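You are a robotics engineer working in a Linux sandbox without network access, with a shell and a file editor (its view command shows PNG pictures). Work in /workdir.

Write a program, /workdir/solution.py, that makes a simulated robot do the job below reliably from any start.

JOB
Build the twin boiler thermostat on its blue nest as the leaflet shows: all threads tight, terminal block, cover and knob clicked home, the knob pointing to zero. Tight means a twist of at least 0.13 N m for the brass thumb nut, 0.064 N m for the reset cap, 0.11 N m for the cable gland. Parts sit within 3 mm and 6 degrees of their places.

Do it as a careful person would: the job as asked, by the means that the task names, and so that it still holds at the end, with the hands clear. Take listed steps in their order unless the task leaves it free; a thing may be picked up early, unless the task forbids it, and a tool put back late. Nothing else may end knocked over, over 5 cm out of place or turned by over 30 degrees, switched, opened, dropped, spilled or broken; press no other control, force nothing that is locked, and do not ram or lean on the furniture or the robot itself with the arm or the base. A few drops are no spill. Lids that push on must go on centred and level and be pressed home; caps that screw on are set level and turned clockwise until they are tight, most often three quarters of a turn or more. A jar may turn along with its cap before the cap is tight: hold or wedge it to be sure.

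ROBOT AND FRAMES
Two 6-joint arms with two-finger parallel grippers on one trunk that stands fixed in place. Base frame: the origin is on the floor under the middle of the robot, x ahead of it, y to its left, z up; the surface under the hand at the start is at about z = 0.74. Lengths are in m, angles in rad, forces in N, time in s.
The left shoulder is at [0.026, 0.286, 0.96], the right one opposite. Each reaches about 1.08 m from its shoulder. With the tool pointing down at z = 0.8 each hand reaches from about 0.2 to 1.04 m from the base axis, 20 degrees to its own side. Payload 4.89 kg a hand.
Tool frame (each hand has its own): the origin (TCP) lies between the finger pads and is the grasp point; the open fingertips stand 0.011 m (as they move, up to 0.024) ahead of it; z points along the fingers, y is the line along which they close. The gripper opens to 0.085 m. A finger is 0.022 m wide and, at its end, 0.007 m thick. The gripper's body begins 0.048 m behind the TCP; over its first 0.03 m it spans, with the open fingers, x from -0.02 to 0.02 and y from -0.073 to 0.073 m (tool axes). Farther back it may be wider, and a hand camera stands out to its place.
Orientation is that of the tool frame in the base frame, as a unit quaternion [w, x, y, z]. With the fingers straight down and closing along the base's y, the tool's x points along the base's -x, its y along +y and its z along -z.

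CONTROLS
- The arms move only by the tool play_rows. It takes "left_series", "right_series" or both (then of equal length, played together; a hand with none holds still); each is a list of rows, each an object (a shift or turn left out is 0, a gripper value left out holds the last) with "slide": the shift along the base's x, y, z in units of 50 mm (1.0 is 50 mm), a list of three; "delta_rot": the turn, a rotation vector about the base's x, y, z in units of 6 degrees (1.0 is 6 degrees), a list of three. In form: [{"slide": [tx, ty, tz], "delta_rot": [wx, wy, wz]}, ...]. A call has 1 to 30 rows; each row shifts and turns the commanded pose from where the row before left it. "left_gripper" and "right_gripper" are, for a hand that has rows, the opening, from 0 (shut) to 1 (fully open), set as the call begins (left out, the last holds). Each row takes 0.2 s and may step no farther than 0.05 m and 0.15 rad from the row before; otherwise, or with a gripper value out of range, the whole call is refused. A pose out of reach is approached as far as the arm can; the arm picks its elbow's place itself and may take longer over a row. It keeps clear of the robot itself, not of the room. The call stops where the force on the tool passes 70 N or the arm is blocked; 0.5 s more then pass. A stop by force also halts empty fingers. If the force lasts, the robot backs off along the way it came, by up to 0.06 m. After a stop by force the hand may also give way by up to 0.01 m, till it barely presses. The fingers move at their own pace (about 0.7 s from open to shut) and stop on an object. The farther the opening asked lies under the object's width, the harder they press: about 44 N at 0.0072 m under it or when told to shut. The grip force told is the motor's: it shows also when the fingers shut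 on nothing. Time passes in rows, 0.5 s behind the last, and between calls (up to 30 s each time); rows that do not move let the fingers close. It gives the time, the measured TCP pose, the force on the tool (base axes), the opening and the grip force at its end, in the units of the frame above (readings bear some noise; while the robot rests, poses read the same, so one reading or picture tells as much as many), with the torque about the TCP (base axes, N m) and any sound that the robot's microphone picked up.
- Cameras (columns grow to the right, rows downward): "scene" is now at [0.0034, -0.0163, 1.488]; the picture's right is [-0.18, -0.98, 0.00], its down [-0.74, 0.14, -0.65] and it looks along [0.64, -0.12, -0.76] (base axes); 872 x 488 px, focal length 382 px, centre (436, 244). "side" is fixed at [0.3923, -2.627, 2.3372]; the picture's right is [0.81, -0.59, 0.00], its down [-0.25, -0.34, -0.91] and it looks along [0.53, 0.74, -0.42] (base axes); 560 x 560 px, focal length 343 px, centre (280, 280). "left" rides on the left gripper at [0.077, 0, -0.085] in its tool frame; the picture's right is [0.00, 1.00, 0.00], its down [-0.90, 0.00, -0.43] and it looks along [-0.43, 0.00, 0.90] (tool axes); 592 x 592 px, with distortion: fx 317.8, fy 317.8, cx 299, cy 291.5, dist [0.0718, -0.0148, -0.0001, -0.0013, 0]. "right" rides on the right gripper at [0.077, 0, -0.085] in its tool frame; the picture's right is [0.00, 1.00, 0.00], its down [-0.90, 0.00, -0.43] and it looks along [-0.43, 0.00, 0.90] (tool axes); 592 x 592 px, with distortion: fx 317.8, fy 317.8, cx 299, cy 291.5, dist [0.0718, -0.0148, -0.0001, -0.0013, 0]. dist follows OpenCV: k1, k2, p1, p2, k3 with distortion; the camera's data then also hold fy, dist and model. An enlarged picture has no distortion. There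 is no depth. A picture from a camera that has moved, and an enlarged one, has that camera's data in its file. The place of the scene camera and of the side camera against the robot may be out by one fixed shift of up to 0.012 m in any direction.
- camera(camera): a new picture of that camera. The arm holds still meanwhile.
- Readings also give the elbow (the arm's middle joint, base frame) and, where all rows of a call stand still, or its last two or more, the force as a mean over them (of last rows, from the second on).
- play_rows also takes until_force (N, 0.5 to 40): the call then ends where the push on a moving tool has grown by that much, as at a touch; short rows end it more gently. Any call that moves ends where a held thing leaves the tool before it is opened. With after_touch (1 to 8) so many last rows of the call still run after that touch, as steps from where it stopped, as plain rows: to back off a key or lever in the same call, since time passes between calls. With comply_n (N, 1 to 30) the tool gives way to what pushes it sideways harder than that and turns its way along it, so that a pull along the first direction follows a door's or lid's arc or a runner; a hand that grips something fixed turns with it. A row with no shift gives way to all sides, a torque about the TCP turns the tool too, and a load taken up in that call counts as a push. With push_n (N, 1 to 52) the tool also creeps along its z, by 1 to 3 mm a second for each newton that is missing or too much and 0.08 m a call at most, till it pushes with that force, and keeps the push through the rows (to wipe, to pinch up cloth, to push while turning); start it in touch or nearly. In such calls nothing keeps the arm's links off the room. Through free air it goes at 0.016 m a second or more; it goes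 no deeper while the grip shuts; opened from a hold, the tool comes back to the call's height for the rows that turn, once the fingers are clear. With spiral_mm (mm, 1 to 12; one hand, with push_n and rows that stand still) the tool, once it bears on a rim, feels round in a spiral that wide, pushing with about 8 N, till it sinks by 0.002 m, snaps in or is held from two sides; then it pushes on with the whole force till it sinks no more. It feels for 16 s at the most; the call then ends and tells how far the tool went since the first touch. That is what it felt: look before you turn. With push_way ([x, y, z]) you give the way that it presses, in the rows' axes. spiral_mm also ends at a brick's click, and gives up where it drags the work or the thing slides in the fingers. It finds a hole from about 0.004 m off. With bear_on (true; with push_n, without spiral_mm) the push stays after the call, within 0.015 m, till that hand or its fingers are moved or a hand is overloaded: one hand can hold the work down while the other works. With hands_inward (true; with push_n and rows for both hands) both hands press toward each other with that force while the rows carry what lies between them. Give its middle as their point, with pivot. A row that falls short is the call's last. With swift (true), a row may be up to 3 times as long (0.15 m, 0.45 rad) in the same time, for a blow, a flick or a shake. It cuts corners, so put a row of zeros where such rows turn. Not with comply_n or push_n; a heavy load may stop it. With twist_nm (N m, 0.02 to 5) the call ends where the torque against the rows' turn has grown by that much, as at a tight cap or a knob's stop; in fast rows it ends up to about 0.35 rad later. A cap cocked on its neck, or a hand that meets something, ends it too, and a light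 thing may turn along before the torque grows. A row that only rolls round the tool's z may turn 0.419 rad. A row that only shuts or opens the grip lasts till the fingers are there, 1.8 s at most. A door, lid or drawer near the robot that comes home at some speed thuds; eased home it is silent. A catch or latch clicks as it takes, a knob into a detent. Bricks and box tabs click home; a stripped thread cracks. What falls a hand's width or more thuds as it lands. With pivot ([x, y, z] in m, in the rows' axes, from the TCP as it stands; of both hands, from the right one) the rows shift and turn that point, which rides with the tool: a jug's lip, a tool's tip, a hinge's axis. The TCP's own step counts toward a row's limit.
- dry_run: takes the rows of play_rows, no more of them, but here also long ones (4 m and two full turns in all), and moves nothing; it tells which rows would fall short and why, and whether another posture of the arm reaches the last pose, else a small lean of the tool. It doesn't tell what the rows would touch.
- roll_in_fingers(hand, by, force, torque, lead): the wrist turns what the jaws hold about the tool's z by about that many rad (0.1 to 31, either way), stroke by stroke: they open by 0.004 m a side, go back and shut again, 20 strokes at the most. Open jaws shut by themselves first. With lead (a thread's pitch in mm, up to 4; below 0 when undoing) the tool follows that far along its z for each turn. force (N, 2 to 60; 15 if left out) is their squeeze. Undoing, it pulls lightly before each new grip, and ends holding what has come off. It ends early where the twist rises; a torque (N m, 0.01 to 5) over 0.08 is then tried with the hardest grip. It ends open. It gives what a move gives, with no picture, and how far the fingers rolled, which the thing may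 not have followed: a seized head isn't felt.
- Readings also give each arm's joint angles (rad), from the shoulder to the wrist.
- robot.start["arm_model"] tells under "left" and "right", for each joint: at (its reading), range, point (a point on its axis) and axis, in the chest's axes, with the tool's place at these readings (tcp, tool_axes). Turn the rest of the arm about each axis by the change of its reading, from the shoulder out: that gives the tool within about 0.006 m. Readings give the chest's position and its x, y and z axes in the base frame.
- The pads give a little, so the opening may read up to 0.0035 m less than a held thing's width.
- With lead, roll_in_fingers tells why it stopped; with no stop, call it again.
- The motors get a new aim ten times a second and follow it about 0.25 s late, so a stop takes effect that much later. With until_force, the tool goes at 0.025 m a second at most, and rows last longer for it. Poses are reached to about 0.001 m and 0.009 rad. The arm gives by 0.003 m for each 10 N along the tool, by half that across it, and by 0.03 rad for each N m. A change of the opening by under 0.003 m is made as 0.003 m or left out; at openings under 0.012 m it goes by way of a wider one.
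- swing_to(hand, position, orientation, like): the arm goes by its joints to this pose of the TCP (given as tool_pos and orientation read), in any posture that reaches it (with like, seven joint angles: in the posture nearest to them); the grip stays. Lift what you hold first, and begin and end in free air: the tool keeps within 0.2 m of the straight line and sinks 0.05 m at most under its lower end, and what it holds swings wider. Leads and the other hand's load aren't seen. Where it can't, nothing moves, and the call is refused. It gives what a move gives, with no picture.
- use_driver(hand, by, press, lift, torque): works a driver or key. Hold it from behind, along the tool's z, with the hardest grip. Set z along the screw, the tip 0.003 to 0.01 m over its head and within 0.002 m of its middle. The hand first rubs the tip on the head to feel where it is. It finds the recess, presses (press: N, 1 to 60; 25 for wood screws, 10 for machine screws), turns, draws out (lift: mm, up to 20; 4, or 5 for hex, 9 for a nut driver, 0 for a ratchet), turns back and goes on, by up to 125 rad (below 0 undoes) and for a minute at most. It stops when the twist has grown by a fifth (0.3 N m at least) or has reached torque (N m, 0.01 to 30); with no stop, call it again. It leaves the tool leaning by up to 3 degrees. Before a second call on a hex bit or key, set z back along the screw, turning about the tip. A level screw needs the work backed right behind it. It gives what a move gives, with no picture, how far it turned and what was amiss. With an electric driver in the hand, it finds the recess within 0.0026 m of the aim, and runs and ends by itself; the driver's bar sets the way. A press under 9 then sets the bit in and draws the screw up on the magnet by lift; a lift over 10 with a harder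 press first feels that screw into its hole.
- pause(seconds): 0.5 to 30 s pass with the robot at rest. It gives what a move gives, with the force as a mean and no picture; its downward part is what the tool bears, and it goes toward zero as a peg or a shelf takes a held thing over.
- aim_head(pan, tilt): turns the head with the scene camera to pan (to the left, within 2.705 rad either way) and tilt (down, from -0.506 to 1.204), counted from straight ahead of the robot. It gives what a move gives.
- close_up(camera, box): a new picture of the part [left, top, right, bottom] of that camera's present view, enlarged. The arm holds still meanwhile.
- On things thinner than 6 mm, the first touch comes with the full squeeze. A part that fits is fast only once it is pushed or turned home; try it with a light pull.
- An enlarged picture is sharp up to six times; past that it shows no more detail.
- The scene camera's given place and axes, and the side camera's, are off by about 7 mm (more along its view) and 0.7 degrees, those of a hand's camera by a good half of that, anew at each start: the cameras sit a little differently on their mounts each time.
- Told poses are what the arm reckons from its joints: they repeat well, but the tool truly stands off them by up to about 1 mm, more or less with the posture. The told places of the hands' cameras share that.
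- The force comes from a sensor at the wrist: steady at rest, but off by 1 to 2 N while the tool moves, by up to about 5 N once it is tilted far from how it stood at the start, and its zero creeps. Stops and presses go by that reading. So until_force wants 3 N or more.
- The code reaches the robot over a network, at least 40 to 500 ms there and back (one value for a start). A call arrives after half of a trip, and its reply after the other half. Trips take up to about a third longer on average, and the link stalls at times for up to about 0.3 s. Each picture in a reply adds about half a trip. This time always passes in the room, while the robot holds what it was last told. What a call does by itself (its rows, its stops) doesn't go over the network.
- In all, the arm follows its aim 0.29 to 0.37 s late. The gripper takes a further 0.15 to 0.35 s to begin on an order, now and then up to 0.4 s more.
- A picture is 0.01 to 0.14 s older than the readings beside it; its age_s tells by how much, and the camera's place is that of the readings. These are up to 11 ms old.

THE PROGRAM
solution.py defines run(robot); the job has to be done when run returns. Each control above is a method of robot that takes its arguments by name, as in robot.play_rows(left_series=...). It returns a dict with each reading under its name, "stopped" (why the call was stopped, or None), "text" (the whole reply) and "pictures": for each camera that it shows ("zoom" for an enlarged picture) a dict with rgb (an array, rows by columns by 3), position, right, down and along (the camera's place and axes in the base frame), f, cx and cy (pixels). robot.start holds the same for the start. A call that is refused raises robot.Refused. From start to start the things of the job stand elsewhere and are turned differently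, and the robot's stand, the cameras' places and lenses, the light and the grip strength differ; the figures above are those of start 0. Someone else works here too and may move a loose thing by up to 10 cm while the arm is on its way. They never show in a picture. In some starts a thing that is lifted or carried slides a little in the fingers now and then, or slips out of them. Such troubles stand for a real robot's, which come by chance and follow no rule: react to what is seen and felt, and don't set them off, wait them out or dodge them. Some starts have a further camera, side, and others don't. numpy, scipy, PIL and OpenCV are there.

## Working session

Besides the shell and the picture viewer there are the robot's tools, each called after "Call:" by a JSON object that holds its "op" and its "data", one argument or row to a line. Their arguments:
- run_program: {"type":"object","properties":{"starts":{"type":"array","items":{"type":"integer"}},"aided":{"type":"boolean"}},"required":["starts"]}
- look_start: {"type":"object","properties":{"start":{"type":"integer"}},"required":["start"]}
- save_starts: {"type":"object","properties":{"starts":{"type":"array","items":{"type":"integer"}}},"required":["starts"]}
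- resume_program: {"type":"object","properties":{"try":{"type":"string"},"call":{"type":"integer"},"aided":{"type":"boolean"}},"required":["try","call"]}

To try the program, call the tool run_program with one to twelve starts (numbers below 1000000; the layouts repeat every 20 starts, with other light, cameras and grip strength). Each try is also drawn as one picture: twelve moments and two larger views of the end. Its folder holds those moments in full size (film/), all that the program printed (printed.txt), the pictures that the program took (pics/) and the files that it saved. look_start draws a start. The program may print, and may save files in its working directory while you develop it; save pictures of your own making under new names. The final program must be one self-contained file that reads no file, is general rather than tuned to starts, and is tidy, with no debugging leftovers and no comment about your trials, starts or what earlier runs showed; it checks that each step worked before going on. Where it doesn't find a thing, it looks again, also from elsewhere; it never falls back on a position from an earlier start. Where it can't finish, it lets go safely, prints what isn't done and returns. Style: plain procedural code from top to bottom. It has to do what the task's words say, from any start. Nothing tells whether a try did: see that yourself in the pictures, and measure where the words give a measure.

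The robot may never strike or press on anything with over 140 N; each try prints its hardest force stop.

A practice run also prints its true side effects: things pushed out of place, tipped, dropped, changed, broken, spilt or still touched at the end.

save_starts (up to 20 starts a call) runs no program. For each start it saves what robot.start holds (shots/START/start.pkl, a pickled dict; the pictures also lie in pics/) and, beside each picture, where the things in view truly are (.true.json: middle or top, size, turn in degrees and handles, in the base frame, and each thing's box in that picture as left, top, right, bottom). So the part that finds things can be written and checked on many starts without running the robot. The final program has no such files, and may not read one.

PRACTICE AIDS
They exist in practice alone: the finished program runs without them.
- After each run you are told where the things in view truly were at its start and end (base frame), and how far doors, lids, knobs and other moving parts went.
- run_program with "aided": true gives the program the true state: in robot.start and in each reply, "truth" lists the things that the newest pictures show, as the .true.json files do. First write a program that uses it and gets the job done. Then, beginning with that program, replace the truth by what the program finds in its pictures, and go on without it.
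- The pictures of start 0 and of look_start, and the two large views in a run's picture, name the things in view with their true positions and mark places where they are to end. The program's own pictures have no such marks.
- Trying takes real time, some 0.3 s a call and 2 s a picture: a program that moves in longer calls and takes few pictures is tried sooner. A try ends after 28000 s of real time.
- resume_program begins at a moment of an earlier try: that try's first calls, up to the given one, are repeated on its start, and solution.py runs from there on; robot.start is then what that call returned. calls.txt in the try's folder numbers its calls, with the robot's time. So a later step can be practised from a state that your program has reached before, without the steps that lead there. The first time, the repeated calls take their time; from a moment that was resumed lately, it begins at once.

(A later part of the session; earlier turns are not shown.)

Call:
{"op": "run_program", "data": {
  "starts": [42,54,44,45,46,47,48,49]
}}

```text
start 42: the program ran to its end; ended at 1929 s after 1013 calls; force stops 0; side effects: none; picture: runs/015_start42/film.png
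truly, at the start (base frame, m): thermostat chassis middle [0.545, 0.185, 0.783], turned -90.0 degrees; bulb sensor middle [0.761, 0.369, 0.751], turned 77.0 degrees; ceramic switch deck middle [0.776, 0.046, 0.755], turned 73.0 degrees; push pin middle [0.624, 0.128, 0.75], turned -178.0 degrees; copper contact blade middle [0.682, 0.206, 0.744], turned 71.0 degrees; return spring middle [0.854, 0.066, 0.747], turned -28.0 degrees; bulb sensor middle [0.841, 0.144, 0.751], turned -24.0 degrees; ceramic switch deck middle [0.694, 0.127, 0.755], turned 85.0 degrees; push pin middle [0.531, 0.334, 0.75], turned -50.0 degrees; copper contact blade middle [0.811, 0.205, 0.744], turned 5.0 degrees; return spring middle [0.663, -0.519, 0.747], turned -22.0 degrees; spindle bridge middle [0.557, -0.013, 0.768], turned -64.0 degrees; dial bezel middle [0.599, -0.426, 0.744], turned 70.0 degrees; terminal block middle [0.514, -0.241, 0.748], turned 17.0 degrees; brass thumb nut middle [0.492, -0.149, 0.745], turned -90.0 degrees; brass thumb nut middle [0.754, -0.21, 0.745], turned 85.0 degrees
truly, at the end (base frame, m): thermostat chassis middle [0.67, -0.05, 0.845], turned -90.0 degrees; bulb sensor middle [0.67, -0.062, 0.791], turned -30.0 degrees; ceramic switch deck middle [0.67, -0.014, 0.847], turned -90.0 degrees; push pin middle [0.669, -0.062, 0.84], turned 106.0 degrees; copper contact blade middle [0.67, -0.062, 0.855], turned 90.0 degrees; return spring middle [0.67, -0.03, 0.859], turned -43.0 degrees; bulb sensor middle [0.67, -0.014, 0.791], turned -134.0 degrees; ceramic switch deck middle [0.67, -0.062, 0.847], turned -90.0 degrees; push pin middle [0.67, -0.015, 0.84], turned -140.0 degrees; copper contact blade middle [0.67, -0.015, 0.855], turned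 -90.0 degrees; spindle bridge middle [0.67, -0.038, 0.885], turned -90.0 degrees; dial bezel middle [0.67, -0.013, 0.891], turned 116.0 degrees; brass thumb nut middle [0.67, 0.022, 0.875], turned 178.0 degrees; thermostat cover middle [0.67, -0.05, 0.854], turned -90.0 degrees; pointer knob middle [0.67, -0.014, 0.901], turned -91.0 degrees; reset cap middle [0.67, -0.062, 0.895], turned 7.0 degrees
er False scores [] pads[-0. -0.  0.] r[0. 0. 0.] n803 gap58.0
    [696 t1352 r1906] PUT FAILED cover held
    [700 t1362 r1917] LOOK FOR cover [461. 239. 124.] up[-1.  0.  0.] tumbled
      search cover 0s None
      search cover anyhow 1s None
      search cover 2s None
      search cover anyhow 2s e0.44 c0.90 [459. 225.  88.] up[-1.  0.  0.]
      search cover 2s None
      search cover anyhow 4s e0.36 c0.84 [462. 218. 103.] up[-1.    0.04  0.  ]
    [754 t1463 r2026] -> [459. 225.  88.] up[-1.  0.  0.]
  [754 t1463 r2036] cover [459. 225.  88.] up[-1.  0.  0.] right w58 z63.1 45>45 way1.0 to [460.  70.  38.] up[0. 0. 1.] 9s
  [773 t1509 r2080] cover [460.  70.  39.] up[ 0. -0.  1.] right w58 z51.0 0>0 way1.0 to SEAT 0s
      insert cover True h[1.47] off[-0.18  0.56] calls1
  [795 t1549 r2145] gland [ 463. -142.   11.] up[ 0.55 -0.84 -0.04] right w23 z12.2 62>30 way1.0 to gland ring 3s
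    [802 t1565 r2155] TAKE FAILED gland lost
    [802 t1565 r2155] LOOK FOR gland [ 463. -142.   11.] up[ 0.55 -0.84 -0.03] 
      search gland 2s e0.63 c0.95 [ 387. -128.   11.] up[ 0.99 -0.14 -0.01]
    [810 t1579 r2168] -> [ 387. -128.   11.] up[ 0.99 -0.14 -0.01]
  [810 t1579 r2171] gland [ 387. -128.   11.] up[ 0.99 -0.14 -0.01] right w23 z11.1 46>45 way1.0 to gland ring 3s
  [831 t1615 r2200] gland [ 326. -125.   19.] up[ 0.01 -0.    1.  ] right w23 z11.3 0>0 way1.0 to SEAT 0s
      insert gland True h[4.66] off[-0.83  0.49] calls1
      tighten gland 0.169 calls8
      screw gland True turned 3.00
  [873 t1695 r2323] cap [ 327. -193.    8.] up[0. 0. 1.] right w21 z5.0 0>0 way1.0 to SEAT 1s
      insert cap True h[2.86] off[0.18 0.02] calls1
      tighten cap 0.030 calls12
      tighten cap 0.109 calls5
      screw cap True turned 3.35
  [928 t1792 r2484] bezel [375. -74.   3.] up[0. 0. 1.] right w44 z1.7 0>0 way1.0 to SEAT 1s
      insert bezel True h[0.48] off[-0.18  0.56] calls1
  [949 t1826 r2525] knob [ 91. -83.  11.] up[0. 0. 1.] right w28 z7.4 7>7 way1.0 to [460. -90.  11.] up[0. 0. 1.] 5s
  [968 t1857 r2553] knob [460. -90.  11.] up[ 0. -0.  1.] right w28 z7.5 0>0 way1.0 to SEAT 0s
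      in hand knob True scores [] pads[-0.03 -0.13 -1.79] r[ 0.2   0.2  -0.45] n770 gap28.3
    [979 t1874 r2568] PUT FAILED knob held
    [979 t1874 r2568] SET ASIDE knob gap28.3
  [990 t1893 r2590] knob [460. -90.  11.] up[0. 0. 1.] right w28 z7.5 0>0 way1.0 to SEAT 0s
      insert knob True h[2.32] off[-0.27  0.07] calls1
The thermostat is built.
[1013 t1929 r2639] end rss 327

start 54: the program ran to its end; ended at 1251 s after 644 calls; force stops 0; side effects: none; picture: runs/015_start54/film.png
truly, at the start (base frame, m): thermostat chassis middle [0.624, 0.14, 0.781], turned 155.0 degrees; bulb sensor middle [0.893, -0.081, 0.751], turned 130.0 degrees; ceramic switch deck middle [0.868, 0.398, 0.755], turned 132.0 degrees; push pin middle [0.765, 0.153, 0.75], turned 110.0 degrees; copper contact blade middle [0.73, 0.102, 0.744], turned -92.0 degrees; return spring middle [0.667, -0.505, 0.747], turned 30.0 degrees; bulb sensor middle [0.867, 0.164, 0.751], turned 59.0 degrees; ceramic switch deck middle [0.94, 0.264, 0.755], turned 5.0 degrees; push pin middle [0.835, 0.035, 0.75], turned -115.0 degrees; copper contact blade middle [0.762, 0.212, 0.744], turned -127.0 degrees; return spring middle [0.81, -0.194, 0.747], turned -61.0 degrees; spindle bridge middle [0.614, -0.2, 0.758], turned -103.0 degrees; dial bezel middle [0.716, -0.456, 0.744], turned -179.0 degrees; terminal block middle [0.629, -0.324, 0.748], turned -97.0 degrees; brass thumb nut middle [0.555, -0.147, 0.745], turned -87.0 degrees; brass thumb nut middle [0.756, -0.216, 0.745], turned 150.0 degrees
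truly, at the end (base frame, m): thermostat chassis middle [0.72, -0.05, 0.845], turned -90.0 degrees; bulb sensor middle [0.721, -0.014, 0.791], turned 165.0 degrees; ceramic switch deck middle [0.72, -0.061, 0.847], turned -90.0 degrees; push pin middle [0.72, -0.061, 0.84], turned 20.0 degrees; copper contact blade middle [0.72, -0.014, 0.855], turned -89.0 degrees; return spring middle [0.869, 0.027, 0.745], turned 180.0 degrees; bulb sensor middle [0.721, -0.062, 0.791], turned -45.0 degrees; ceramic switch deck middle [0.72, -0.014, 0.847], turned -90.0 degrees; push pin middle [0.72, -0.014, 0.84], turned 171.0 degrees; copper contact blade middle [0.72, -0.062, 0.855], turned -90.0 degrees; return spring middle [0.72, -0.03, 0.859], turned -46.0 degrees; spindle bridge middle [0.614, -0.2, 0.758], turned -103.0 degrees; brass thumb nut middle [0.555, -0.147, 0.745], turned -87.0 degrees; brass thumb nut middle [0.756, -0.216, 0.745], turned 150.0 degrees; thermostat cover middle [0.927, -0.346, 0.769], turned 101.0 degrees; pointer knob middle [0.801, -0.33, 0.75], turned -160.0 degrees
led right travel 0 calls False
      travel failed right travel 0 calls False
      travel failed left bench_pictures 0 calls False
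      travel failed right travel 0 calls False
      travel failed right travel 0 calls False
      travel failed left bench_pictures 0 calls False
      travel failed right travel 0 calls False
      travel failed right travel 0 calls False
      travel failed left bench_pictures 0 calls False
      travel failed right travel 0 calls False
      travel failed right travel 0 calls False
      travel failed left bench_pictures 0 calls False
      travel failed right travel 0 calls False
      travel failed right travel 0 calls False
      travel failed left bench_pictures 0 calls False
      travel failed right travel 0 calls False
      travel failed right travel 0 calls False
      travel failed left bench_pictures 0 calls False
      travel failed right travel 0 calls False
      travel failed right travel 0 calls False
      travel failed left bench_pictures 0 calls False
      travel failed right travel 0 calls False
      travel failed right travel 0 calls False
      travel failed left bench_pictures 0 calls False
      travel failed right travel 0 calls False
      travel failed right travel 0 calls False
      travel failed left bench_pictures 0 calls False
      travel failed right travel 0 calls False
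      travel failed right travel 0 calls False
      travel failed left bench_pictures 0 calls False
      travel failed right travel 0 calls False
      travel failed right travel 0 calls False
      travel failed left bench_pictures 0 calls False
      travel failed right travel 0 calls False
      travel failed right travel 0 calls False
      travel failed left bench_pictures 0 calls False
      travel failed right bench_pictures 0 calls False
      travel failed right bench_pictures 0 calls False
      travel failed right bench_pictures 0 calls False
      travel failed right bench_pictures 0 calls False
      travel failed right bench_pictures 0 calls False
      travel failed right bench_pictures 0 calls False
      travel failed right bench_pictures 0 calls False
      travel failed right bench_pictures 0 calls False
      travel failed right bench_pictures 0 calls False
      search spring 0s None
      search spring anyhow 0s None
    [644 t1251 r1407] -> False
      travel failed right run 0 calls False
Not done: spring, terminal, bridge, nut, nut, cover, gland, cap, bezel, knob
[644 t1251 r1407] end rss 312

start 44: the program ran to its end; ended at 1281 s after 762 calls; force stops 0; side effects: none; picture: runs/015_start44/film.png
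truly, at the start (base frame, m): thermostat chassis middle [0.593, 0.17, 0.783], turned -90.0 degrees; bulb sensor middle [0.815, -0.025, 0.751], turned -166.0 degrees; ceramic switch deck middle [0.579, 0.342, 0.755], turned 93.0 degrees; push pin middle [0.521, 0.26, 0.75], turned -117.0 degrees; copper contact blade middle [0.692, 0.158, 0.744], turned -143.0 degrees; return spring middle [0.794, -0.083, 0.747], turned 169.0 degrees; bulb sensor middle [0.816, 0.098, 0.751], turned 96.0 degrees; ceramic switch deck middle [0.948, 0.313, 0.755], turned -146.0 degrees; push pin middle [0.693, 0.274, 0.75], turned -19.0 degrees; copper contact blade middle [0.763, 0.403, 0.744], turned 171.0 degrees; return spring middle [0.737, -0.192, 0.747], turned -118.0 degrees; spindle bridge middle [0.62, -0.126, 0.764], turned 72.0 degrees; dial bezel middle [0.556, -0.495, 0.744], turned 0.0 degrees; terminal block middle [0.548, -0.143, 0.748], turned 177.0 degrees; brass thumb nut middle [0.577, -0.286, 0.745], turned -144.0 degrees; brass thumb nut middle [0.656, -0.31, 0.745], turned 38.0 degrees
truly, at the end (base frame, m): thermostat chassis middle [0.72, -0.05, 0.845], turned -90.0 degrees; bulb sensor middle [0.72, -0.015, 0.791], turned -70.0 degrees; ceramic switch deck middle [0.72, -0.063, 0.847], turned -90.0 degrees; push pin middle [0.719, -0.063, 0.84], turned 151.0 degrees; copper contact blade middle [0.72, -0.015, 0.855], turned 91.0 degrees; return spring middle [0.72, -0.031, 0.859], turned 21.0 degrees; bulb sensor middle [0.72, -0.062, 0.791], turned -76.0 degrees; ceramic switch deck middle [0.72, -0.015, 0.847], turned -89.0 degrees; push pin middle [0.72, -0.015, 0.84], turned -108.0 degrees; copper contact blade middle [0.72, -0.063, 0.855],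 turned 89.0 degrees; return spring middle [0.719, -0.079, 0.859], turned -14.0 degrees; spindle bridge middle [0.72, -0.038, 0.885], turned -90.0 degrees; dial bezel middle [0.721, -0.014, 0.891], turned 14.0 degrees; terminal block middle [0.72, -0.121, 0.824], turned -91.0 degrees; thermostat cover middle [0.72, -0.05, 0.854], turned -90.0 degrees; pointer knob middle [0.72, -0.014, 0.901], turned -91.0 degrees
   5.] up[-0.04 -0.04  1.  ] right w20 z3.7 3>0 way1.0 to SEAT 0s
      insert nut True h[5.26] off[ 0.27 -0.15] calls1
      tighten nut 0.191 calls5
      screw nut True turned 6.01
  [512 t843 r1271] cover [479.  80.  29.] up[-0.01  1.   -0.  ] right w71 z35.6 45>45 way1.0 to [330.  60.  88.] up[1. 0. 0.] 10s
      in hand cover True scores [] pads[-0.29  0.01  0.29] r[0.04 0.22 0.15] n699 gap70.7
  [531 t879 r1310] cover [330.  60.  88.] up[1. 0. 0.] right w58 z63.1 45>45 way1.0 to [330.  60.  38.] up[0. 0. 1.] 7s
    [533 t890 r1316] TAKE FAILED cover lost
    [533 t890 r1316] LOOK FOR cover [330.  60.  88.] up[1. 0. 0.] 
      search knob 0s None
      search knob 0s None
      stock: knob was [256. 155.  10.] up[0.   0.02 1.  ] now False
      search cover 2s None
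      search cover anyhow 3s e0.51 c0.92 [330.  61.  89.] up[ 1. -0. -0.]
    [539 t907 r1333] -> [330.  61.  89.] up[ 1. -0. -0.]
    [539 t907 r1333] LOOK FOR knob [256. 155.  10.] up[0.   0.02 1.  ] 
    [546 t932 r1348] -> [256. 155.  11.] up[0.01 0.01 1.  ]
  [546 t932 r1359] cover [330.  61.  89.] up[ 1. -0. -0.] right w58 z63.1 45>45 way1.0 to [330.  60.  38.] up[0. 0. 1.] 11s
  [573 t979 r1407] cover [330.  61.  38.] up[0. 0. 1.] right w58 z51.0 0>0 way1.0 to SEAT 0s
      insert cover True h[0.86] off[0.35 0.06] calls1
  [595 t1017 r1461] gland [180. -79.  11.] up[ 1.    0.01 -0.01] right w23 z11.1 46>45 way1.0 to gland ring 3s
  [616 t1046 r1491] gland [ 324. -126.   19.] up[0.01 0.   1.  ] right w23 z11.3 1>0 way1.0 to SEAT 0s
      insert gland True h[3.67] off[-0.21  0.97] calls1
      tighten gland 0.160 calls6
      screw gland True turned 2.96
  [656 t1117 r1678] cap [178. 111.   8.] up[0. 0. 1.] right w21 z5.0 0>0 way1.0 to SEAT 0s
      in hand cap True scores [] pads[-0.14 -0.16  2.84] r[ 0.05  0.6  -0.42] n687 gap20.4
    [667 t1131 r1699] PUT FAILED cap held
    [667 t1131 r1699] SET ASIDE cap gap20.4
  [678 t1146 r1728] cap [459.  70.   8.] up[0. 0. 1.] right w21 z5.0 0>0 way1.0 to SEAT 0s
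      insert cap True h[2.95] off[-0.07  0.04] calls1
      tighten cap 0.112 calls6
      screw cap True turned 2.99
  [718 t1216 r1903] bezel [ 445. -165.    3.] up[-0.01 -0.    1.  ] right w44 z2.7 1>0 way1.0 to SEAT 1s
      insert bezel True h[0.07] off[ 0.75 -0.09] calls1
  [739 t1245 r1945] knob [256. 155.  11.] up[0.01 0.01 1.  ] right w28 z7.5 1>0 way1.0 to SEAT 1s
      insert knob True h[2.12] off[-0.36 -0.1 ] calls1
The thermostat is built.
[762 t1281 r1998] end rss 293

start 45: the program ran to its end; ended at 1575 s after 850 calls; force stops 0; side effects: none; picture: runs/015_start45/film.png
truly, at the start (base frame, m): thermostat chassis middle [0.499, 0.109, 0.781], turned 110.0 degrees; bulb sensor middle [0.783, 0.5, 0.751], turned -150.0 degrees; ceramic switch deck middle [0.607, 0.489, 0.755], turned 56.0 degrees; push pin middle [0.729, 0.396, 0.75], turned 52.0 degrees; copper contact blade middle [0.47, 0.398, 0.744], turned -49.0 degrees; return spring middle [0.684, -0.109, 0.747], turned 163.0 degrees; bulb sensor middle [0.592, 0.221, 0.751], turned -171.0 degrees; ceramic switch deck middle [0.463, 0.488, 0.755], turned -111.0 degrees; push pin middle [0.479, 0.24, 0.75], turned -168.0 degrees; copper contact blade middle [0.802, 0.395, 0.744], turned -90.0 degrees; return spring middle [0.768, -0.105, 0.747], turned 97.0 degrees; spindle bridge middle [0.719, 0.187, 0.76], turned 175.0 degrees; dial bezel middle [0.667, -0.394, 0.744], turned -45.0 degrees; terminal block middle [0.768, 0.093, 0.748], turned -71.0 degrees; brass thumb nut middle [0.47, -0.165, 0.745], turned -102.0 degrees; brass thumb nut middle [0.552, -0.052, 0.745], turned 90.0 degrees
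truly, at the end (base frame, m): thermostat chassis middle [0.62, 0.05, 0.845], turned -90.0 degrees; bulb sensor middle [0.62, 0.037, 0.791], turned 80.0 degrees; ceramic switch deck middle [0.62, 0.037, 0.847], turned -89.0 degrees; push pin middle [0.62, 0.086, 0.84], turned -83.0 degrees; copper contact blade middle [0.62, 0.037, 0.855], turned -89.0 degrees; bulb sensor middle [0.62, 0.086, 0.791], turned -134.0 degrees; ceramic switch deck middle [0.62, 0.086, 0.847], turned -90.0 degrees; push pin middle [0.62, 0.037, 0.84], turned 99.0 degrees; copper contact blade middle [0.62, 0.085, 0.855], turned 90.0 degrees; spindle bridge middle [0.619, 0.061, 0.885], turned -90.0 degrees; dial bezel middle [0.62, 0.086, 0.891], turned 12.0 degrees; terminal block middle [0.62, -0.021, 0.824], turned -90.0 degrees; thermostat cover middle [0.62, 0.05, 0.854], turned -90.0 degrees; pointer knob middle [0.62, 0.085, 0.901], turned -90.0 degrees; reset cap middle [0.62, 0.038, 0.895], turned 115.0 degrees; cable gland middle [0.62, -0.014, 0.898], turned 162.0 degrees
 t805 r1052] bridge [-137.  100.   21.] up[ 0.   -0.12  0.99] left w31 z2.8 7>0 way1.0 to SEAT 2s
      in hand bridge True scores [] pads[-0.06  0.07  0.52] r[-0.02 -3.6  -0.08] n1269 gap30.8
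      in hand bridge True scores [] pads[-0.03  0.    0.51] r[ 0.06 -3.56 -0.08] n1246 gap30.8
    [452 t830 r1078] PUT FAILED bridge held
    [452 t830 r1078] SET ASIDE bridge gap30.8
  [463 t847 r1097] bridge [-220.  -29.   19.] up[-0. -0.  1.] left w31 z2.8 0>0 way1.0 to SEAT 0s
      insert bridge True h[0.68] off[ 0.23 -0.53] calls1
  [484 t876 r1130] nut [102. -68.   5.] up[ 0.02 -0.04  1.  ] left w20 z3.7 2>0 way1.0 to SEAT 0s
      insert nut True h[4.33] off[ 0.04 -0.05] calls1
      tighten nut 0.210 calls8
      screw nut True turned 6.00
  [542 t1005 r1339] nut [ 215. -150.    5.] up[-0.03 -0.01  1.  ] left w20 z3.7 2>0 way1.0 to SEAT 0s
      insert nut True h[4.72] off[ 0.19 -0.58] calls1
      tighten nut 0.170 calls29
      screw nut True turned 6.02
  [621 t1157 r1738] cover [281.  81.  29.] up[-0.  1. -0.] left w71 z35.6 45>45 way1.0 to [-450.   90.   88.] up[-1.  0.  0.] 9s
  [640 t1196 r1798] cover [-450.   90.   88.] up[-1.  0.  0.] left w58 z63.1 45>45 way1.0 to [-450.   90.   38.] up[0. 0. 1.] 8s
  [659 t1235 r1843] cover [-450.   90.   38.] up[0. 0. 1.] left w58 z51.0 0>0 way1.0 to SEAT 0s
      insert cover True h[1.25] off[ 0.48 -0.15] calls1
  [681 t1272 r1915] gland [176. -25.  15.] up[ 0.5  -0.87 -0.02] right w23 z8.8 61>30 way1.0 to gland ring 3s
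  [703 t1310 r1957] gland [ 324. -125.   19.] up[ 0.   -0.01  1.  ] right w23 z11.3 0>0 way1.0 to SEAT 0s
      insert gland True h[3.88] off[0.55 0.16] calls1
      tighten gland 0.171 calls7
      screw gland True turned 2.97
  [744 t1388 r2129] cap [54. 82.  8.] up[-0.  0.  1.] right w21 z6.0 7>7 way1.0 to [280. 140.   8.] up[0. 0. 1.] 2s
  [763 t1423 r2161] cap [280. 140.   8.] up[0. 0. 1.] right w21 z5.0 0>0 way1.0 to SEAT 1s
      insert cap True h[2.52] off[ 0.62 -0.29] calls1
      tighten cap 0.109 calls9
      screw cap True turned 2.99
  [806 t1502 r2303] bezel [444.  47.   4.] up[ 0.01 -0.01  1.  ] right w44 z1.7 1>0 way1.0 to SEAT 1s
      in hand bezel True scores [] pads[-0.04  0.01  0.95] r[0.13 1.95 0.  ] n811 gap44.0
      insert bezel True h[0.21] off[0.13 0.42] calls1
  [827 t1535 r2337] knob [467. -51.  11.] up[-0.01  0.    1.  ] right w28 z7.5 1>0 way1.0 to SEAT 1s
      insert knob True h[2.41] off[ 0.15 -0.55] calls1
The thermostat is built.
[850 t1575 r2389] end rss 252

start 46: the program ran to its end; ended at 1386 s after 732 calls; force stops 0; side effects: none; picture: runs/015_start46/film.png
truly, at the start (base frame, m): thermostat chassis middle [0.746, 0.439, 0.775], turned -137.0 degrees; bulb sensor middle [0.48, 0.313, 0.756], turned -18.0 degrees; ceramic switch deck middle [0.492, 0.504, 0.755], turned 47.0 degrees; push pin middle [0.647, 0.166, 0.75], turned -15.0 degrees; copper contact blade middle [0.612, 0.346, 0.744], turned 178.0 degrees; return spring middle [0.606, -0.092, 0.747], turned -85.0 degrees; bulb sensor middle [0.612, 0.223, 0.751], turned -141.0 degrees; ceramic switch deck middle [0.493, 0.158, 0.755], turned -125.0 degrees; push pin middle [0.614, 0.291, 0.75], turned -153.0 degrees; copper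 contact blade middle [0.672, 0.271, 0.744], turned 96.0 degrees; return spring middle [0.58, -0.389, 0.747], turned -121.0 degrees; spindle bridge middle [0.494, -0.051, 0.758], turned -51.0 degrees; dial bezel middle [0.513, -0.179, 0.744], turned 173.0 degrees; terminal block middle [0.86, -0.248, 0.748], turned -65.0 degrees; brass thumb nut middle [0.731, -0.23, 0.745], turned -57.0 degrees; brass thumb nut middle [0.689, -0.181, 0.745], turned -39.0 degrees
truly, at the end (base frame, m): thermostat chassis middle [0.62, 0.05, 0.845], turned -90.0 degrees; bulb sensor middle [0.62, 0.086, 0.791], turned -87.0 degrees; ceramic switch deck middle [0.62, 0.037, 0.847], turned -89.0 degrees; push pin middle [0.62, 0.087, 0.84], turned -13.0 degrees; copper contact blade middle [0.62, 0.086, 0.855], turned 91.0 degrees; bulb sensor middle [0.62, 0.038, 0.791], turned 76.0 degrees; ceramic switch deck middle [0.62, 0.086, 0.847], turned -89.0 degrees; push pin middle [0.62, 0.037, 0.84], turned 120.0 degrees; copper contact blade middle [0.619, 0.038, 0.855], turned 91.0 degrees; dial bezel middle [0.62, 0.086, 0.891], turned 172.0 degrees; thermostat cover middle [0.62, 0.05, 0.854], turned -91.0 degrees; pointer knob middle [0.621, 0.087, 0.901], turned -90.0 degrees; reset cap middle [0.62, 0.038, 0.895], turned -111.0 degrees; cable gland middle [0.619, -0.014, 0.898], turned -21.0 degrees
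5] blade [-221.  -30.    4.] up[-0.  0.  1.] left w17 z2.7 0>0 way1.0 to SEAT 1s
      insert blade True h[-0.06] off[0.05 0.15] calls1
  [324 t594 r874] spring [439. -40.   7.] up[-0.    0.01  1.  ] right w10 z8.8 0>0 way1.0 to SEAT 1s
      insert spring True h[0.39] off[ 0.   -0.46] calls1
  [346 t631 r919] spring [142. -14.   7.] up[0.   0.01 1.  ] right w10 z8.8 0>0 way1.0 to SEAT 1s
      insert spring True h[0.45] off[0.06 0.35] calls1
  [367 t662 r956] terminal [298. 240.   8.] up[0. 0. 1.] right w40 z6.6 0>0 way1.0 to SEAT 1s
      insert terminal True h[1.43] off[ 0.02 -0.14] calls1
  [389 t701 r1001] bridge [ 101. -126.   19.] up[-0.  0.  1.] right w31 z1.8 0>0 way1.0 to SEAT 1s
      insert bridge True h[0.18] off[-0.28  0.45] calls1
  [410 t733 r1039] nut [281. 111.   5.] up[ 0.04 -0.03  1.  ] right w20 z3.7 3>0 way1.0 to SEAT 0s
      insert nut True h[4.79] off[ 0.17 -0.21] calls1
      tighten nut 0.180 calls8
      screw nut True turned 6.01
  [464 t854 r1246] nut [231.  70.   5.] up[ 0.03 -0.01  1.  ] right w20 z3.7 2>0 way1.0 to SEAT 0s
      insert nut True h[4.74] off[0.26 0.1 ] calls1
      tighten nut 0.180 calls15
      screw nut True turned 6.02
  [525 t982 r1486] cover [ 73. 119.  29.] up[ 0.  1. -0.] right w71 z35.6 45>45 way1.0 to [250. 110.  88.] up[-1.  0.  0.] 9s
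  [544 t1026 r1556] cover [250. 111.  88.] up[-1. -0.  0.] right w58 z63.1 45>45 way1.0 to [250. 110.  38.] up[0. 0. 1.] 12s
  [563 t1070 r1615] cover [250. 110.  39.] up[ 0. -0.  1.] right w58 z51.0 0>0 way1.0 to SEAT 0s
      insert cover True h[1.3] off[0.58 0.74] calls1
  [585 t1112 r1700] gland [396.  67.  11.] up[ 1.    0.02 -0.03] right w23 z11.1 47>45 way1.0 to gland ring 2s
  [606 t1148 r1747] gland [ 326. -125.   19.] up[0.01 0.   1.  ] right w23 z11.3 0>0 way1.0 to SEAT 0s
      insert gland True h[4.64] off[0.24 0.94] calls1
      tighten gland 0.179 calls6
      screw gland True turned 2.98
  [646 t1229 r1940] cap [ 386. -119.    8.] up[-0.01 -0.01  1.  ] right w21 z5.0 1>0 way1.0 to SEAT 0s
      insert cap True h[2.76] off[-0.38 -0.68] calls1
      tighten cap 0.110 calls8
      screw cap True turned 3.00
  [688 t1309 r2115] bezel [ 229. -107.    3.] up[0. 0. 1.] right w44 z1.7 0>0 way1.0 to SEAT 1s
      insert bezel True h[-0.57] off[ 0.09 -0.44] calls1
  [709 t1343 r2154] knob [353. -33.  10.] up[0. 0. 1.] right w28 z7.5 0>0 way1.0 to SEAT 1s
      insert knob True h[2.32] off[0.6  0.47] calls1
The thermostat is built.
[732 t1386 r2208] end rss 251

start 47: the program ran to its end; ended at 2025 s after 1090 calls; force stops 0; side effects: none; picture: runs/015_start47/film.png
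truly, at the start (base frame, m): thermostat chassis middle [0.508, 0.191, 0.783], turned -100.0 degrees; bulb sensor middle [0.548, 0.0, 0.751], turned 20.0 degrees; ceramic switch deck middle [0.718, 0.337, 0.755], turned -22.0 degrees; push pin middle [0.641, 0.231, 0.75], turned 132.0 degrees; copper contact blade middle [0.543, 0.419, 0.744], turned 2.0 degrees; return spring middle [0.702, 0.055, 0.747], turned -113.0 degrees; bulb sensor middle [0.628, 0.468, 0.751], turned -9.0 degrees; ceramic switch deck middle [0.779, 0.194, 0.755], turned -99.0 degrees; copper contact blade middle [0.481, 0.409, 0.744], turned 130.0 degrees; return spring middle [0.758, -0.276, 0.747], turned 49.0 degrees; spindle bridge middle [0.493, -0.002, 0.767], turned -90.0 degrees; dial bezel middle [0.666, -0.511, 0.744], turned 103.0 degrees; terminal block middle [0.748, 0.003, 0.748], turned -141.0 degrees; brass thumb nut middle [0.417, -0.073, 0.745], turned 108.0 degrees; brass thumb nut middle [0.703, -0.205, 0.745], turned -114.0 degrees; thermostat cover middle [0.867, -0.303, 0.769], turned 111.0 degrees
truly, at the end (base frame, m): thermostat chassis middle [0.62, -0.05, 0.845], turned -90.0 degrees; bulb sensor middle [0.62, -0.014, 0.791], turned -53.0 degrees; ceramic switch deck middle [0.62, -0.014, 0.847], turned -90.0 degrees; push pin middle [0.62, -0.014, 0.84], turned 42.0 degrees; copper contact blade middle [0.621, -0.062, 0.855], turned -90.0 degrees; return spring middle [0.62, -0.031, 0.859], turned -35.0 degrees; bulb sensor middle [0.621, -0.062, 0.791], turned -72.0 degrees; ceramic switch deck middle [0.621, -0.062, 0.847], turned -89.0 degrees; copper contact blade middle [0.62, -0.013, 0.855], turned 90.0 degrees; return spring middle [0.62, -0.078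, 0.859], turned -147.0 degrees; spindle bridge middle [0.62, -0.038, 0.885], turned -90.0 degrees; dial bezel middle [0.666, -0.511, 0.744], turned 103.0 degrees; terminal block middle [0.62, -0.121, 0.824], turned -90.0 degrees; brass thumb nut middle [0.62, -0.098, 0.875], turned 99.0 degrees; brass thumb nut middle [0.62, 0.022, 0.875], turned -60.0 degrees; thermostat cover middle [0.62, -0.05, 0.854], turned -90.0 degrees
ng pegs 3s
  [767 t1422 r1655] spring [191. -29.  10.] up[0.02 0.01 1.  ] right w10 z8.8 1>0 way1.0 to SEAT 1s
      insert spring True h[0.16] off[-0.19 -0.11] calls1
  [788 t1452 r1706] terminal [-219.  -30.    8.] up[-0.  0.  1.] right w40 z6.6 0>0 way1.0 to SEAT 0s
      insert terminal True h[1.18] off[0.3  0.39] calls1
  [810 t1484 r1769] bridge [ -49. -127.   27.] up[ 0.12 -0.    0.99] right w31 z-1.7 7>0 way1.0 to SEAT 2s
      insert bridge True h[0.63] off[-0.42  0.19] calls1
  [831 t1513 r1809] nut [450. -90.   5.] up[-0. -0.  1.] right w20 z2.2 0>0 way1.0 to SEAT 0s
      travel failed right bring 1 calls stopped in row 5 (right hand): the held thing left the tool; the commanded pose is now the measured one
    [841 t1530 r1828] PUT FAILED nut held
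    [841 t1530 r1828] SET ASIDE nut gap0.0
    [844 t1534 r1832] LOOK FOR nut [309. -66. 103.] up[-0. -0.  1.] tumbled
      search nut 1s e0.57 c0.95 [373. -23.   5.] up[ 0.05 -0.02  1.  ]
      search nut anyhow 1s e0.57 c0.95 [373. -23.   5.] up[-0.04  0.03  1.  ]
    [852 t1551 r1851] -> [373. -23.   5.] up[ 0.05 -0.02  1.  ]
  [852 t1551 r1851] nut [373. -23.   5.] up[ 0.05 -0.02  1.  ] right w20 z3.7 3>0 way1.0 to SEAT 0s
      insert nut True h[5.13] off[0.22 0.13] calls1
      tighten nut 0.201 calls9
      screw nut True turned 6.01
  [907 t1667 r2089] nut [  22. -203.    5.] up[-0.  0.  1.] right w20 z2.2 0>0 way1.0 to SEAT 0s
      insert nut True h[4.66] off[0.2  0.06] calls1
      tighten nut 0.181 calls9
      screw nut True turned 6.03
  [966 t1786 r2306] cover [320.  90.  29.] up[ 0. -1. -0.] right w71 z35.6 45>45 way1.0 to [340.  70.  88.] up[-1.  0.  0.] 9s
  [985 t1828 r2346] cover [340.  72.  88.] up[-1.  0. -0.] right w58 z63.1 45>45 way1.0 to [450. -90.  38.] up[0. 0. 1.] 8s
    [987 t1841 r2354] TAKE FAILED cover replan
  [987 t1841 r2361] cover [340.  72.  88.] up[ 1. -0. -0.] right w58 z63.1 45>45 way1.0 to [450. -90.  38.] up[0. 0. 1.] 8s
  [1006 t1877 r2395] cover [450. -90.  39.] up[ 0. -0.  1.] right w58 z51.0 0>0 way1.0 to SEAT 0s
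      insert cover True h[0.97] off[0.06 0.26] calls1
  [1028 t1914 r2448] gland [ 254. -137.   11.] up[ 1.   -0.03 -0.01] right w23 z11.1 46>45 way1.0 to gland ring 2s
  [1049 t1947 r2476] gland [ 326. -125.   19.] up[ 0.01 -0.    1.  ] right w23 z11.3 1>0 way1.0 to SEAT 0s
      insert gland True h[4.01] off[-0.6   1.14] calls1
      tighten gland 0.170 calls7
      screw gland True turned 2.97
ABORT time guard
[1090 t2024 r2595] end rss 314

start 48: the program ran to its end; ended at 1749 s after 943 calls; force stops 0; side effects: none; picture: runs/015_start48/film.png
truly, at the start (base frame, m): thermostat chassis middle [0.495, 0.285, 0.783], turned -90.0 degrees; bulb sensor middle [0.81, 0.386, 0.751], turned -119.0 degrees; ceramic switch deck middle [0.464, 0.452, 0.755], turned 106.0 degrees; push pin middle [0.605, 0.329, 0.75], turned 117.0 degrees; copper contact blade middle [0.678, 0.512, 0.744], turned -51.0 degrees; return spring middle [0.511, 0.165, 0.747], turned 30.0 degrees; bulb sensor middle [0.603, 0.187, 0.755], turned -155.0 degrees; ceramic switch deck middle [0.721, 0.095, 0.755], turned 19.0 degrees; push pin middle [0.444, 0.175, 0.75], turned 169.0 degrees; copper contact blade middle [0.547, 0.279, 0.744], turned 155.0 degrees; return spring middle [0.635, -0.097, 0.747], turned 66.0 degrees; spindle bridge middle [0.539, 0.088, 0.768], turned 5.0 degrees; dial bezel middle [0.623, -0.286, 0.744], turned 178.0 degrees; terminal block middle [0.491, -0.138, 0.748], turned -11.0 degrees; brass thumb nut middle [0.683, -0.123, 0.745], turned 1.0 degrees; brass thumb nut middle [0.778, -0.244, 0.745], turned -3.0 degrees
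truly, at the end (base frame, m): thermostat chassis middle [0.62, 0.05, 0.845], turned -90.0 degrees; bulb sensor middle [0.62, 0.037, 0.791], turned -105.0 degrees; ceramic switch deck middle [0.62, 0.037, 0.847], turned -90.0 degrees; push pin middle [0.619, 0.086, 0.84], turned 15.0 degrees; copper contact blade middle [0.619, 0.037, 0.855], turned -90.0 degrees; return spring middle [0.619, 0.021, 0.859], turned 22.0 degrees; bulb sensor middle [0.621, 0.085, 0.791], turned -91.0 degrees; ceramic switch deck middle [0.62, 0.086, 0.847], turned -90.0 degrees; push pin middle [0.619, 0.037, 0.84], turned 94.0 degrees; copper contact blade middle [0.619, 0.086, 0.855], turned 90.0 degrees; return spring middle [0.619, 0.07, 0.859], turned 89.0 degrees; spindle bridge middle [0.649, 0.049, 0.833], turned -94.0 degrees; dial bezel middle [0.623, -0.286, 0.744], turned 178.0 degrees; terminal block middle [0.62, -0.021, 0.824], turned -90.0 degrees; brass thumb nut middle [0.683, -0.123, 0.745], turned 1.0 degrees; brass thumb nut middle [0.778, -0.244, 0.745], turned -3.0 degrees
  search bridge 3s None
      search bridge anyhow 9s None
    [659 t1151 r1496] -> [ 6. 27. 94.] up[ 0.08 -0.05 -1.  ]
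  [659 t1151 r1496] NO PLAN bridge [ 6. 27. 94.] up[ 0.08 -0.05 -1.  ] 1s
  [659 t1151 r1503] cover [ 80. 151.  29.] up[ 0.  1. -0.] right w71 z35.6 0>0 way1.0 to [460. 220.  29.] up[0. 1. 0.] 5s
  [678 t1202 r1564] NO PLAN bridge [ 6. 27. 94.] up[ 0.08 -0.05 -1.  ] 1s
    [678 t1202 r1564] LOOK FOR bridge [ 6. 27. 94.] up[ 0.08 -0.05 -1.  ] tumbled
      search bridge 2s None
      search bridge anyhow 2s e0.62 c0.83 [-14.  29.  94.] up[-0.   -0.06 -1.  ]
    [684 t1217 r1589] -> [-14.  29.  94.] up[-0.   -0.06 -1.  ]
  [684 t1217 r1589] NO PLAN bridge [-14.  29.  94.] up[-0.   -0.06 -1.  ] 0s
  [684 t1217 r1595] PUSH bridge [-14.  29.  94.] up[-0.   -0.06 -1.  ] ('right', array([-0.32,  0.13, -0.94]), array([48., -0.,  0.]))
    [689 t1243 r1624] LOOK FOR bridge [34. 28. 94.] up[-0.   -0.06 -1.  ] tumbled
      search bridge 4s None
      search bridge anyhow 8s e0.66 c0.54 [ 42. 216. 121.] up[-0.62  0.39 -0.68]
    [736 t1312 r1730] -> [ 42. 216. 121.] up[-0.62  0.39 -0.68]
  [736 t1312 r1736] NO PLAN bridge [ 42. 216. 121.] up[-0.62  0.39 -0.68] 6s
  [736 t1312 r1745] PUSH bridge [ 42. 216. 121.] up[-0.62  0.39 -0.68] ('right', array([ 0.,  0., -1.]), array([ 0., 48.,  0.]))
    [740 t1354 r1778] LOOK FOR bridge [ 42. 264. 121.] up[-0.62  0.39 -0.68] tumbled
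      search bridge 4s None
      search bridge anyhow 9s None
    [791 t1440 r1888] -> False
    [791 t1440 r1888] LOOK FOR bridge False tumbled
      search bridge 4s None
      search bridge anyhow 9s e0.36 c0.63 [  8. 206.  91.] up[ 0.49 -0.6  -0.63]
    [840 t1525 r1984] -> [  8. 206.  91.] up[ 0.49 -0.6  -0.63]
  [840 t1525 r1989] NO PLAN bridge [  8. 206.  91.] up[ 0.49 -0.6  -0.63] 4s
  [840 t1525 r1995] PUSH bridge [  8. 206.  91.] up[ 0.49 -0.6  -0.63] ('right', array([ 0.,  0., -1.]), array([ 0., 48.,  0.]))
    [844 t1564 r2021] LOOK FOR bridge [  8. 254.  91.] up[ 0.49 -0.6  -0.63] tumbled
      search bridge 5s None
      search bridge anyhow 10s None
    [893 t1636 r2109] -> False
    [893 t1636 r2109] LOOK FOR bridge False tumbled
      search bridge 5s None
      search bridge anyhow 10s e0.48 c0.48 [175. 253. 104.] up[-0.5   0.56 -0.66]
    [942 t1725 r2193] -> [175. 253. 104.] up[-0.5   0.56 -0.66]
  [942 t1725 r2198] NO PLAN bridge [175. 253. 104.] up[-0.5   0.56 -0.66] 5s
Not done: bridge, nut, nut, cover, gland, cap, bezel, knob
[943 t1749 r2210] end rss 352

start 49: the program ran to its end; ended at 1856 s after 1042 calls; force stops 0; side effects: none; picture: runs/015_start49/film.png
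truly, at the start (base frame, m): thermostat chassis middle [0.589, 0.103, 0.783], turned -63.0 degrees; bulb sensor middle [0.853, 0.265, 0.751], turned 106.0 degrees; ceramic switch deck middle [0.826, -0.062, 0.755], turned 41.0 degrees; copper contact blade middle [0.761, 0.103, 0.744], turned 103.0 degrees; return spring middle [0.65, -0.369, 0.747], turned -171.0 degrees; bulb sensor middle [0.743, -0.075, 0.758], turned -49.0 degrees; ceramic switch deck middle [0.715, 0.238, 0.755], turned -15.0 degrees; copper contact blade middle [0.708, 0.107, 0.744], turned 162.0 degrees; return spring middle [0.673, -0.51, 0.747], turned -98.0 degrees; spindle bridge middle [0.604, -0.202, 0.758], turned 153.0 degrees; dial bezel middle [0.896, -0.269, 0.744], turned 43.0 degrees; terminal block middle [0.613, -0.494, 0.748], turned 9.0 degrees; brass thumb nut middle [0.561, -0.035, 0.745], turned -46.0 degrees; brass thumb nut middle [0.548, -0.479, 0.745], turned 11.0 degrees; thermostat cover middle [0.824, -0.241, 0.769], turned 51.0 degrees; pointer knob middle [0.59, -0.347, 0.75], turned -11.0 degrees
truly, at the end (base frame, m): thermostat chassis middle [0.72, -0.1, 0.845], turned -90.0 degrees; bulb sensor middle [0.72, -0.112, 0.791], turned -90.0 degrees; ceramic switch deck middle [0.72, -0.112, 0.847], turned -91.0 degrees; copper contact blade middle [0.719, -0.065, 0.855], turned -90.0 degrees; bulb sensor middle [0.72, -0.064, 0.791], turned 49.0 degrees; ceramic switch deck middle [0.72, -0.064, 0.847], turned -90.0 degrees; copper contact blade middle [0.72, -0.112, 0.855], turned 90.0 degrees; spindle bridge middle [0.72, -0.088, 0.885], turned -91.0 degrees; dial bezel middle [0.72, -0.064, 0.891], turned -81.0 degrees; brass thumb nut middle [0.72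, -0.148, 0.875], turned -56.0 degrees; thermostat cover middle [0.72, -0.1, 0.854], turned -90.0 degrees; pointer knob middle [0.72, -0.064, 0.901], turned -90.0 degrees; reset cap middle [0.72, -0.112, 0.895], turned -149.0 degrees; cable gland middle [0.72, -0.164, 0.898], turned 161.0 degrees
 0. 1.] 8s
      in hand cover False scores [] pads[ 0. -0. -0.] r[-0. -0. -0.] n873 gap58.1
    [809 t1417 r1958] PUT FAILED cover held
    [809 t1417 r1958] SET ASIDE cover gap58.1
      in hand cover False scores [] pads[ 0. -0. -0.] r[-0. -0. -0.] n873 gap58.1
    [812 t1427 r1979] PUT FAILED cover held
    [816 t1436 r1990] LOOK FOR cover [460. 209. 119.] up[-1. -0. -0.] tumbled
      search cover 3s None
      search cover anyhow 3s e0.43 c0.92 [459. 210.  89.] up[-1.   -0.01 -0.  ]
      search cover 4s None
      search cover anyhow 3s e0.49 c0.94 [459. 210.  88.] up[-1.  0.  0.]
    [828 t1474 r2034] -> [459. 210.  88.] up[-1.  0.  0.]
  [828 t1474 r2042] cover [459. 210.  88.] up[-1.  0.  0.] right w58 z63.1 45>45 way1.0 to [450.  40.  38.] up[0. 0. 1.] 9s
  [847 t1520 r2087] cover [450.  41.  38.] up[-0.  0.  1.] right w58 z51.0 0>0 way1.0 to SEAT 0s
      insert cover True h[0.99] off[ 0.3  -0.18] calls1
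  [869 t1557 r2144] gland [ 180. -173.   12.] up[ 1.    0.02 -0.02] right w23 z11.1 46>45 way1.0 to gland ring 2s
  [890 t1588 r2170] gland [ 324. -126.   19.] up[0.01 0.   1.  ] right w23 z11.3 1>0 way1.0 to SEAT 0s
      insert gland True h[4.11] off[0.31 0.88] calls1
      tighten gland 0.160 calls7
      screw gland True turned 2.97
  [931 t1664 r2290] cap [473. -98.   8.] up[ 0. -0.  1.] right w21 z5.0 0>0 way1.0 to SEAT 0s
      insert cap True h[2.9] off[ 0.42 -0.46] calls1
      tighten cap 0.250 calls9
      screw cap True turned 2.98
  [974 t1741 r2418] bezel [169. 177.   4.] up[-0. -0.  1.] right w44 z1.7 0>0 way1.0 to SEAT 1s
      travel failed right bring 1 calls stopped in row 6 (right hand): the held thing left the tool; the commanded pose is now the measured one
    [984 t1756 r2431] PUT FAILED bezel held
    [984 t1756 r2431] SET ASIDE bezel gap0.0
    [987 t1761 r2434] LOOK FOR bezel [ 37.  63. 174.] up[-0.01  0.    1.  ] tumbled
      search bezel 0s e0.71 c0.50 [58. 87.  4.] up[-0.01  0.    1.  ]
      search bezel anyhow 1s e0.71 c0.50 [58. 87.  4.] up[-0.01  0.    1.  ]
    [993 t1773 r2445] -> [58. 87.  4.] up[-0.01  0.    1.  ]
  [993 t1773 r2446] bezel [58. 87.  4.] up[-0.01  0.    1.  ] right w44 z3.4 8>7 way1.0 to SEAT 1s
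      insert bezel True h[-0.4] off[-0.17  0.49] calls1
  [1015 t1812 r2484] knob [ 246. -131.   11.] up[0. 0. 1.] right w28 z7.5 0>0 way1.0 to SEAT 1s
      insert knob True h[2.51] off[-0.17 -0.5 ] calls1
    [1036 t1843 r2527] PRESS ON knob
The thermostat is built.
[1042 t1856 r2547] end rss 304
```

```bash
cd /workdir
for s in 54; do grep -v 'travel failed' runs/015_start$s/printed.txt | cut -c1-200 | head -70; grep -n 'travel failed' runs/015_start$s/printed.txt | head -5; done
```

```text
calibrate left 13 0.57 [-0.04  0.01] [-2.8   0.81  8.85] [-0.52  0.36  0.31]
calibrate right 15 0.59 [0.01 0.02] [ 2.66 -2.2  -0.38] [-0.22  0.41 -0.43]
      search spring 5s e0.49 c0.82 [144.  90.   7.] up[-0.06  0.01  1.  ]
      search sensor 15s e0.45 c0.51 [-214.  147.   12.] up[0.98 0.03 0.21]
[53 t99 r347] surveyed True missing [] rss 251 nest [ 0.72 -0.05  0.74] -90.0
  [53 t99 r349] chassis [-190.  -96.   41.] up[0.02 0.21 0.98] right w42 z6.5 12>0 way1.0 to SEAT 2s
      insert chassis True h[0.2] off[0.21 0.01] calls1
  [74 t160 r405] sensor [ 31. 174.  11.] up[0.98 0.   0.22] left w36 z73.3 18>60 way1.0 to rack 5s
  [96 t204 r443] sensor [-270.   81.   44.] up[-0. -0.  1.] left w36 z67.1 0>0 way1.0 to SEAT 1s
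      in hand sensor True scores [] pads[-0.    0.    2.55] r[-0.36  0.02 -0.03] n977 gap34.7
      insert sensor True h[-0.26] off[0.59 0.24] calls1
  [117 t237 r477] sensor [-214.  147.   12.] up[0.98 0.03 0.21] left w36 z67.4 3>1 way1.0 to [-100. -130.   12.] up[0.97 0.   0.23] 5s
  [136 t267 r506] sensor [-100. -129.   12.] up[0.98 0.03 0.22] left w36 z69.2 47>30 way1.0 to rack 4s
  [157 t304 r537] sensor [-271.   81.   44.] up[ 0.02 -0.    1.  ] left w36 z67.1 1>0 way1.0 to SEAT 1s
      insert sensor True h[-0.05] off[ 0.99 -0.63] calls1
  [178 t338 r571] deck [-315.  221.   15.] up[0.01 0.   1.  ] left w48 z3.5 1>0 way1.0 to SEAT 2s
    [187 t354 r583] TAKE FAILED deck held
    [187 t354 r583] SET ASIDE deck gap37.3
    [190 t359 r586] LOOK FOR deck [-314.  220.   84.] up[-0.  0.  1.] tumbled
      search deck 1s e0.73 c0.68 [-315.  226.   15.] up[ 0.01 -0.    1.  ]
      search deck anyhow 1s e0.73 c0.68 [-315.  226.   16.] up[ 0.01 -0.    1.  ]
    [195 t372 r597] -> [-315.  226.   15.] up[ 0.01 -0.    1.  ]
  [195 t372 r598] deck [-315.  226.   15.] up[ 0.01 -0.    1.  ] left w48 z2.0 0>0 way1.0 to SEAT 0s
      insert deck True h[0.35] off[0.46 0.15] calls1
  [216 t407 r633] deck [-448.  148.   15.] up[-0.   -0.01  1.  ] left w48 z3.5 1>0 way1.0 to SEAT 0s
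      insert deck True h[0.6] off[-0.25  0.53] calls1
  [237 t440 r670] pin [-85. 115.  10.] up[0. 0. 1.] left w12 z15.3 0>0 way1.0 to SEAT 1s
      insert pin True h[-0.47] off[ 0.19 -0.28] calls1
  [258 t470 r704] pin [-203.   45.   10.] up[ 0.   -0.01  1.  ] left w12 z13.6 7>7 way1.0 to pin cups 4s
  [279 t500 r730] pin [-386.  -74.   22.] up[-0.  0.  1.] left w12 z16.3 0>0 way1.0 to SEAT 1s
      insert pin True h[-1.27] off[ 0.2 -0.7] calls1
  [300 t528 r759] blade [-152.   10.    4.] up[-0.01  0.04  1.  ] left w17 z2.7 2>0 way1.0 to SEAT 1s
      in hand blade True scores [] pads[ 0.01 -0.02  0.39] r[ 0.05 -1.11 -0.16] n1042 gap16.8
      insert blade True h[0.03] off[-0.39 -0.08] calls1
  [321 t556 r792] NO PLAN blade [-262.   42.    4.] up[ 0.   -0.02  1.  ] 0s
    [321 t556 r792] LOOK FOR blade [-262.   42.    4.] up[ 0.   -0.02  1.  ] 
      search blade 1s e0.50 c0.84 [-262.   42.    4.] up[-0.01  0.01  1.  ]
      search blade anyhow 2s e0.56 c0.84 [-261.   42.    4.] up[-0.  0. -1.]
    [328 t575 r809] -> [-261.   42.    4.] up[-0.  0. -1.]
  [328 t575 r809] NO PLAN blade [-261.   42.    4.] up[-0.  0. -1.] 0s
  [328 t575 r811] PUSH blade [-261.   42.    4.] up[-0.  0. -1.] ('right', array([ 0.82, -0.  , -0.57]), array([  0., -48.,   0.]))
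    [333 t602 r830] LOOK FOR blade [-261.   -6.    4.] up[-0.  0. -1.] 
      search blade 3s e0.60 c0.85 [-263.    3.    4.] up[-0.01  0.    1.  ]
      search blade anyhow 3s e0.60 c0.85 [-263.    3.    4.] up[-0.01  0.    1.  ]
    [342 t623 r854] -> [-263.    3.    4.] up[-0.01  0.    1.  ]
  [342 t623 r854] blade [-263.    3.    4.] up[-0.01  0.    1.  ] left w17 z4.9 7>7 way1.0 to SEAT 0s
      in hand blade True scores [] pads[-0.02  0.04  0.37] r[-0.07 -1.5   0.07] n1070 gap16.8
      insert blade True h[0.64] off[ 0.32 -0.45] calls1
  [363 t656 r890] spring [456. -53.   7.] up[-0.01 -0.01  1.  ] right w10 z8.8 1>0 way1.0 to SEAT 1s
    [374 t678 r907] PUT FAILED spring held
    [374 t678 r907] SET ASIDE spring gap0.0
    [377 t683 r910] LOOK FOR spring [ 84. -12. 153.] up[0. 0. 1.] tumbled
      search spring 0s None
      search spring anyhow 1s e0.47 c0.82 [ 81. 113.   5.] up[ 1.   -0.02  0.07]
    [385 t699 r923] -> [ 81. 113.   5.] up[ 1.   -0.02  0.07]
  [385 t699 r925] NO PLAN spring [ 81. 113.   5.] up[ 1.   -0.02  0.07] 1s
  [385 t699 r926] spring [144.  91.   7.] up[-0.  0.  1.] right w10 z8.8 0>0 way1.0 to SEAT 1s
      insert spring True h[0.91] off[ 0.05 -0.21] calls1
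  [406 t731 r962] NO PLAN spring [ 81. 113.   5.] up[ 1.   -0.02  0.07] 2s
    [406 t731 r962] LOOK FOR spring [ 81. 113.   5.] up[ 1.   -0.02  0.07] tumbled
      search spring 1s None
      search spring anyhow 1s e0.44 c0.87 [ 80. 113.   5.] up[ 0.99 -0.05  0.16]
    [412 t748 r974] -> [ 81. 112.   5.] up[ 1.   -0.05 -0.  ]
  [412 t748 r976] NO PLAN spring [ 81. 112.   5.] up[ 1.   -0.05 -0.  ] 2s
  [412 t748 r978] PUSH spring [ 81. 112.   5.] up[ 1.   -0.05 -0.  ] ('right', array([ 0.,  0., -1.]), array([-0., 48.,  0.]))
    [416 t767 r990] LOOK FOR spring [ 81. 160.   5.] up[ 1.   -0.05 -0.  ] tumbled
      search spring 1s None
      search spring anyhow 0s e0.43 c0.84 [ 78. 155.   4.] up[1.   0.08 0.  ]
      search spring 0s None
      search spring anyhow 1s e0.43 c0.80 [ 77. 156.   3.] up[ 0.95 -0.3  -0.09]
50:      travel failed right bring 1 calls stopped in row 10 (right hand): the held thing left the tool; the commanded pose is now the measured one
96:      travel failed right travel 0 calls False
97:      travel failed right travel 0 calls False
98:      travel failed left bench_pictures 0 calls False
99:      travel failed right travel 0 calls False
```

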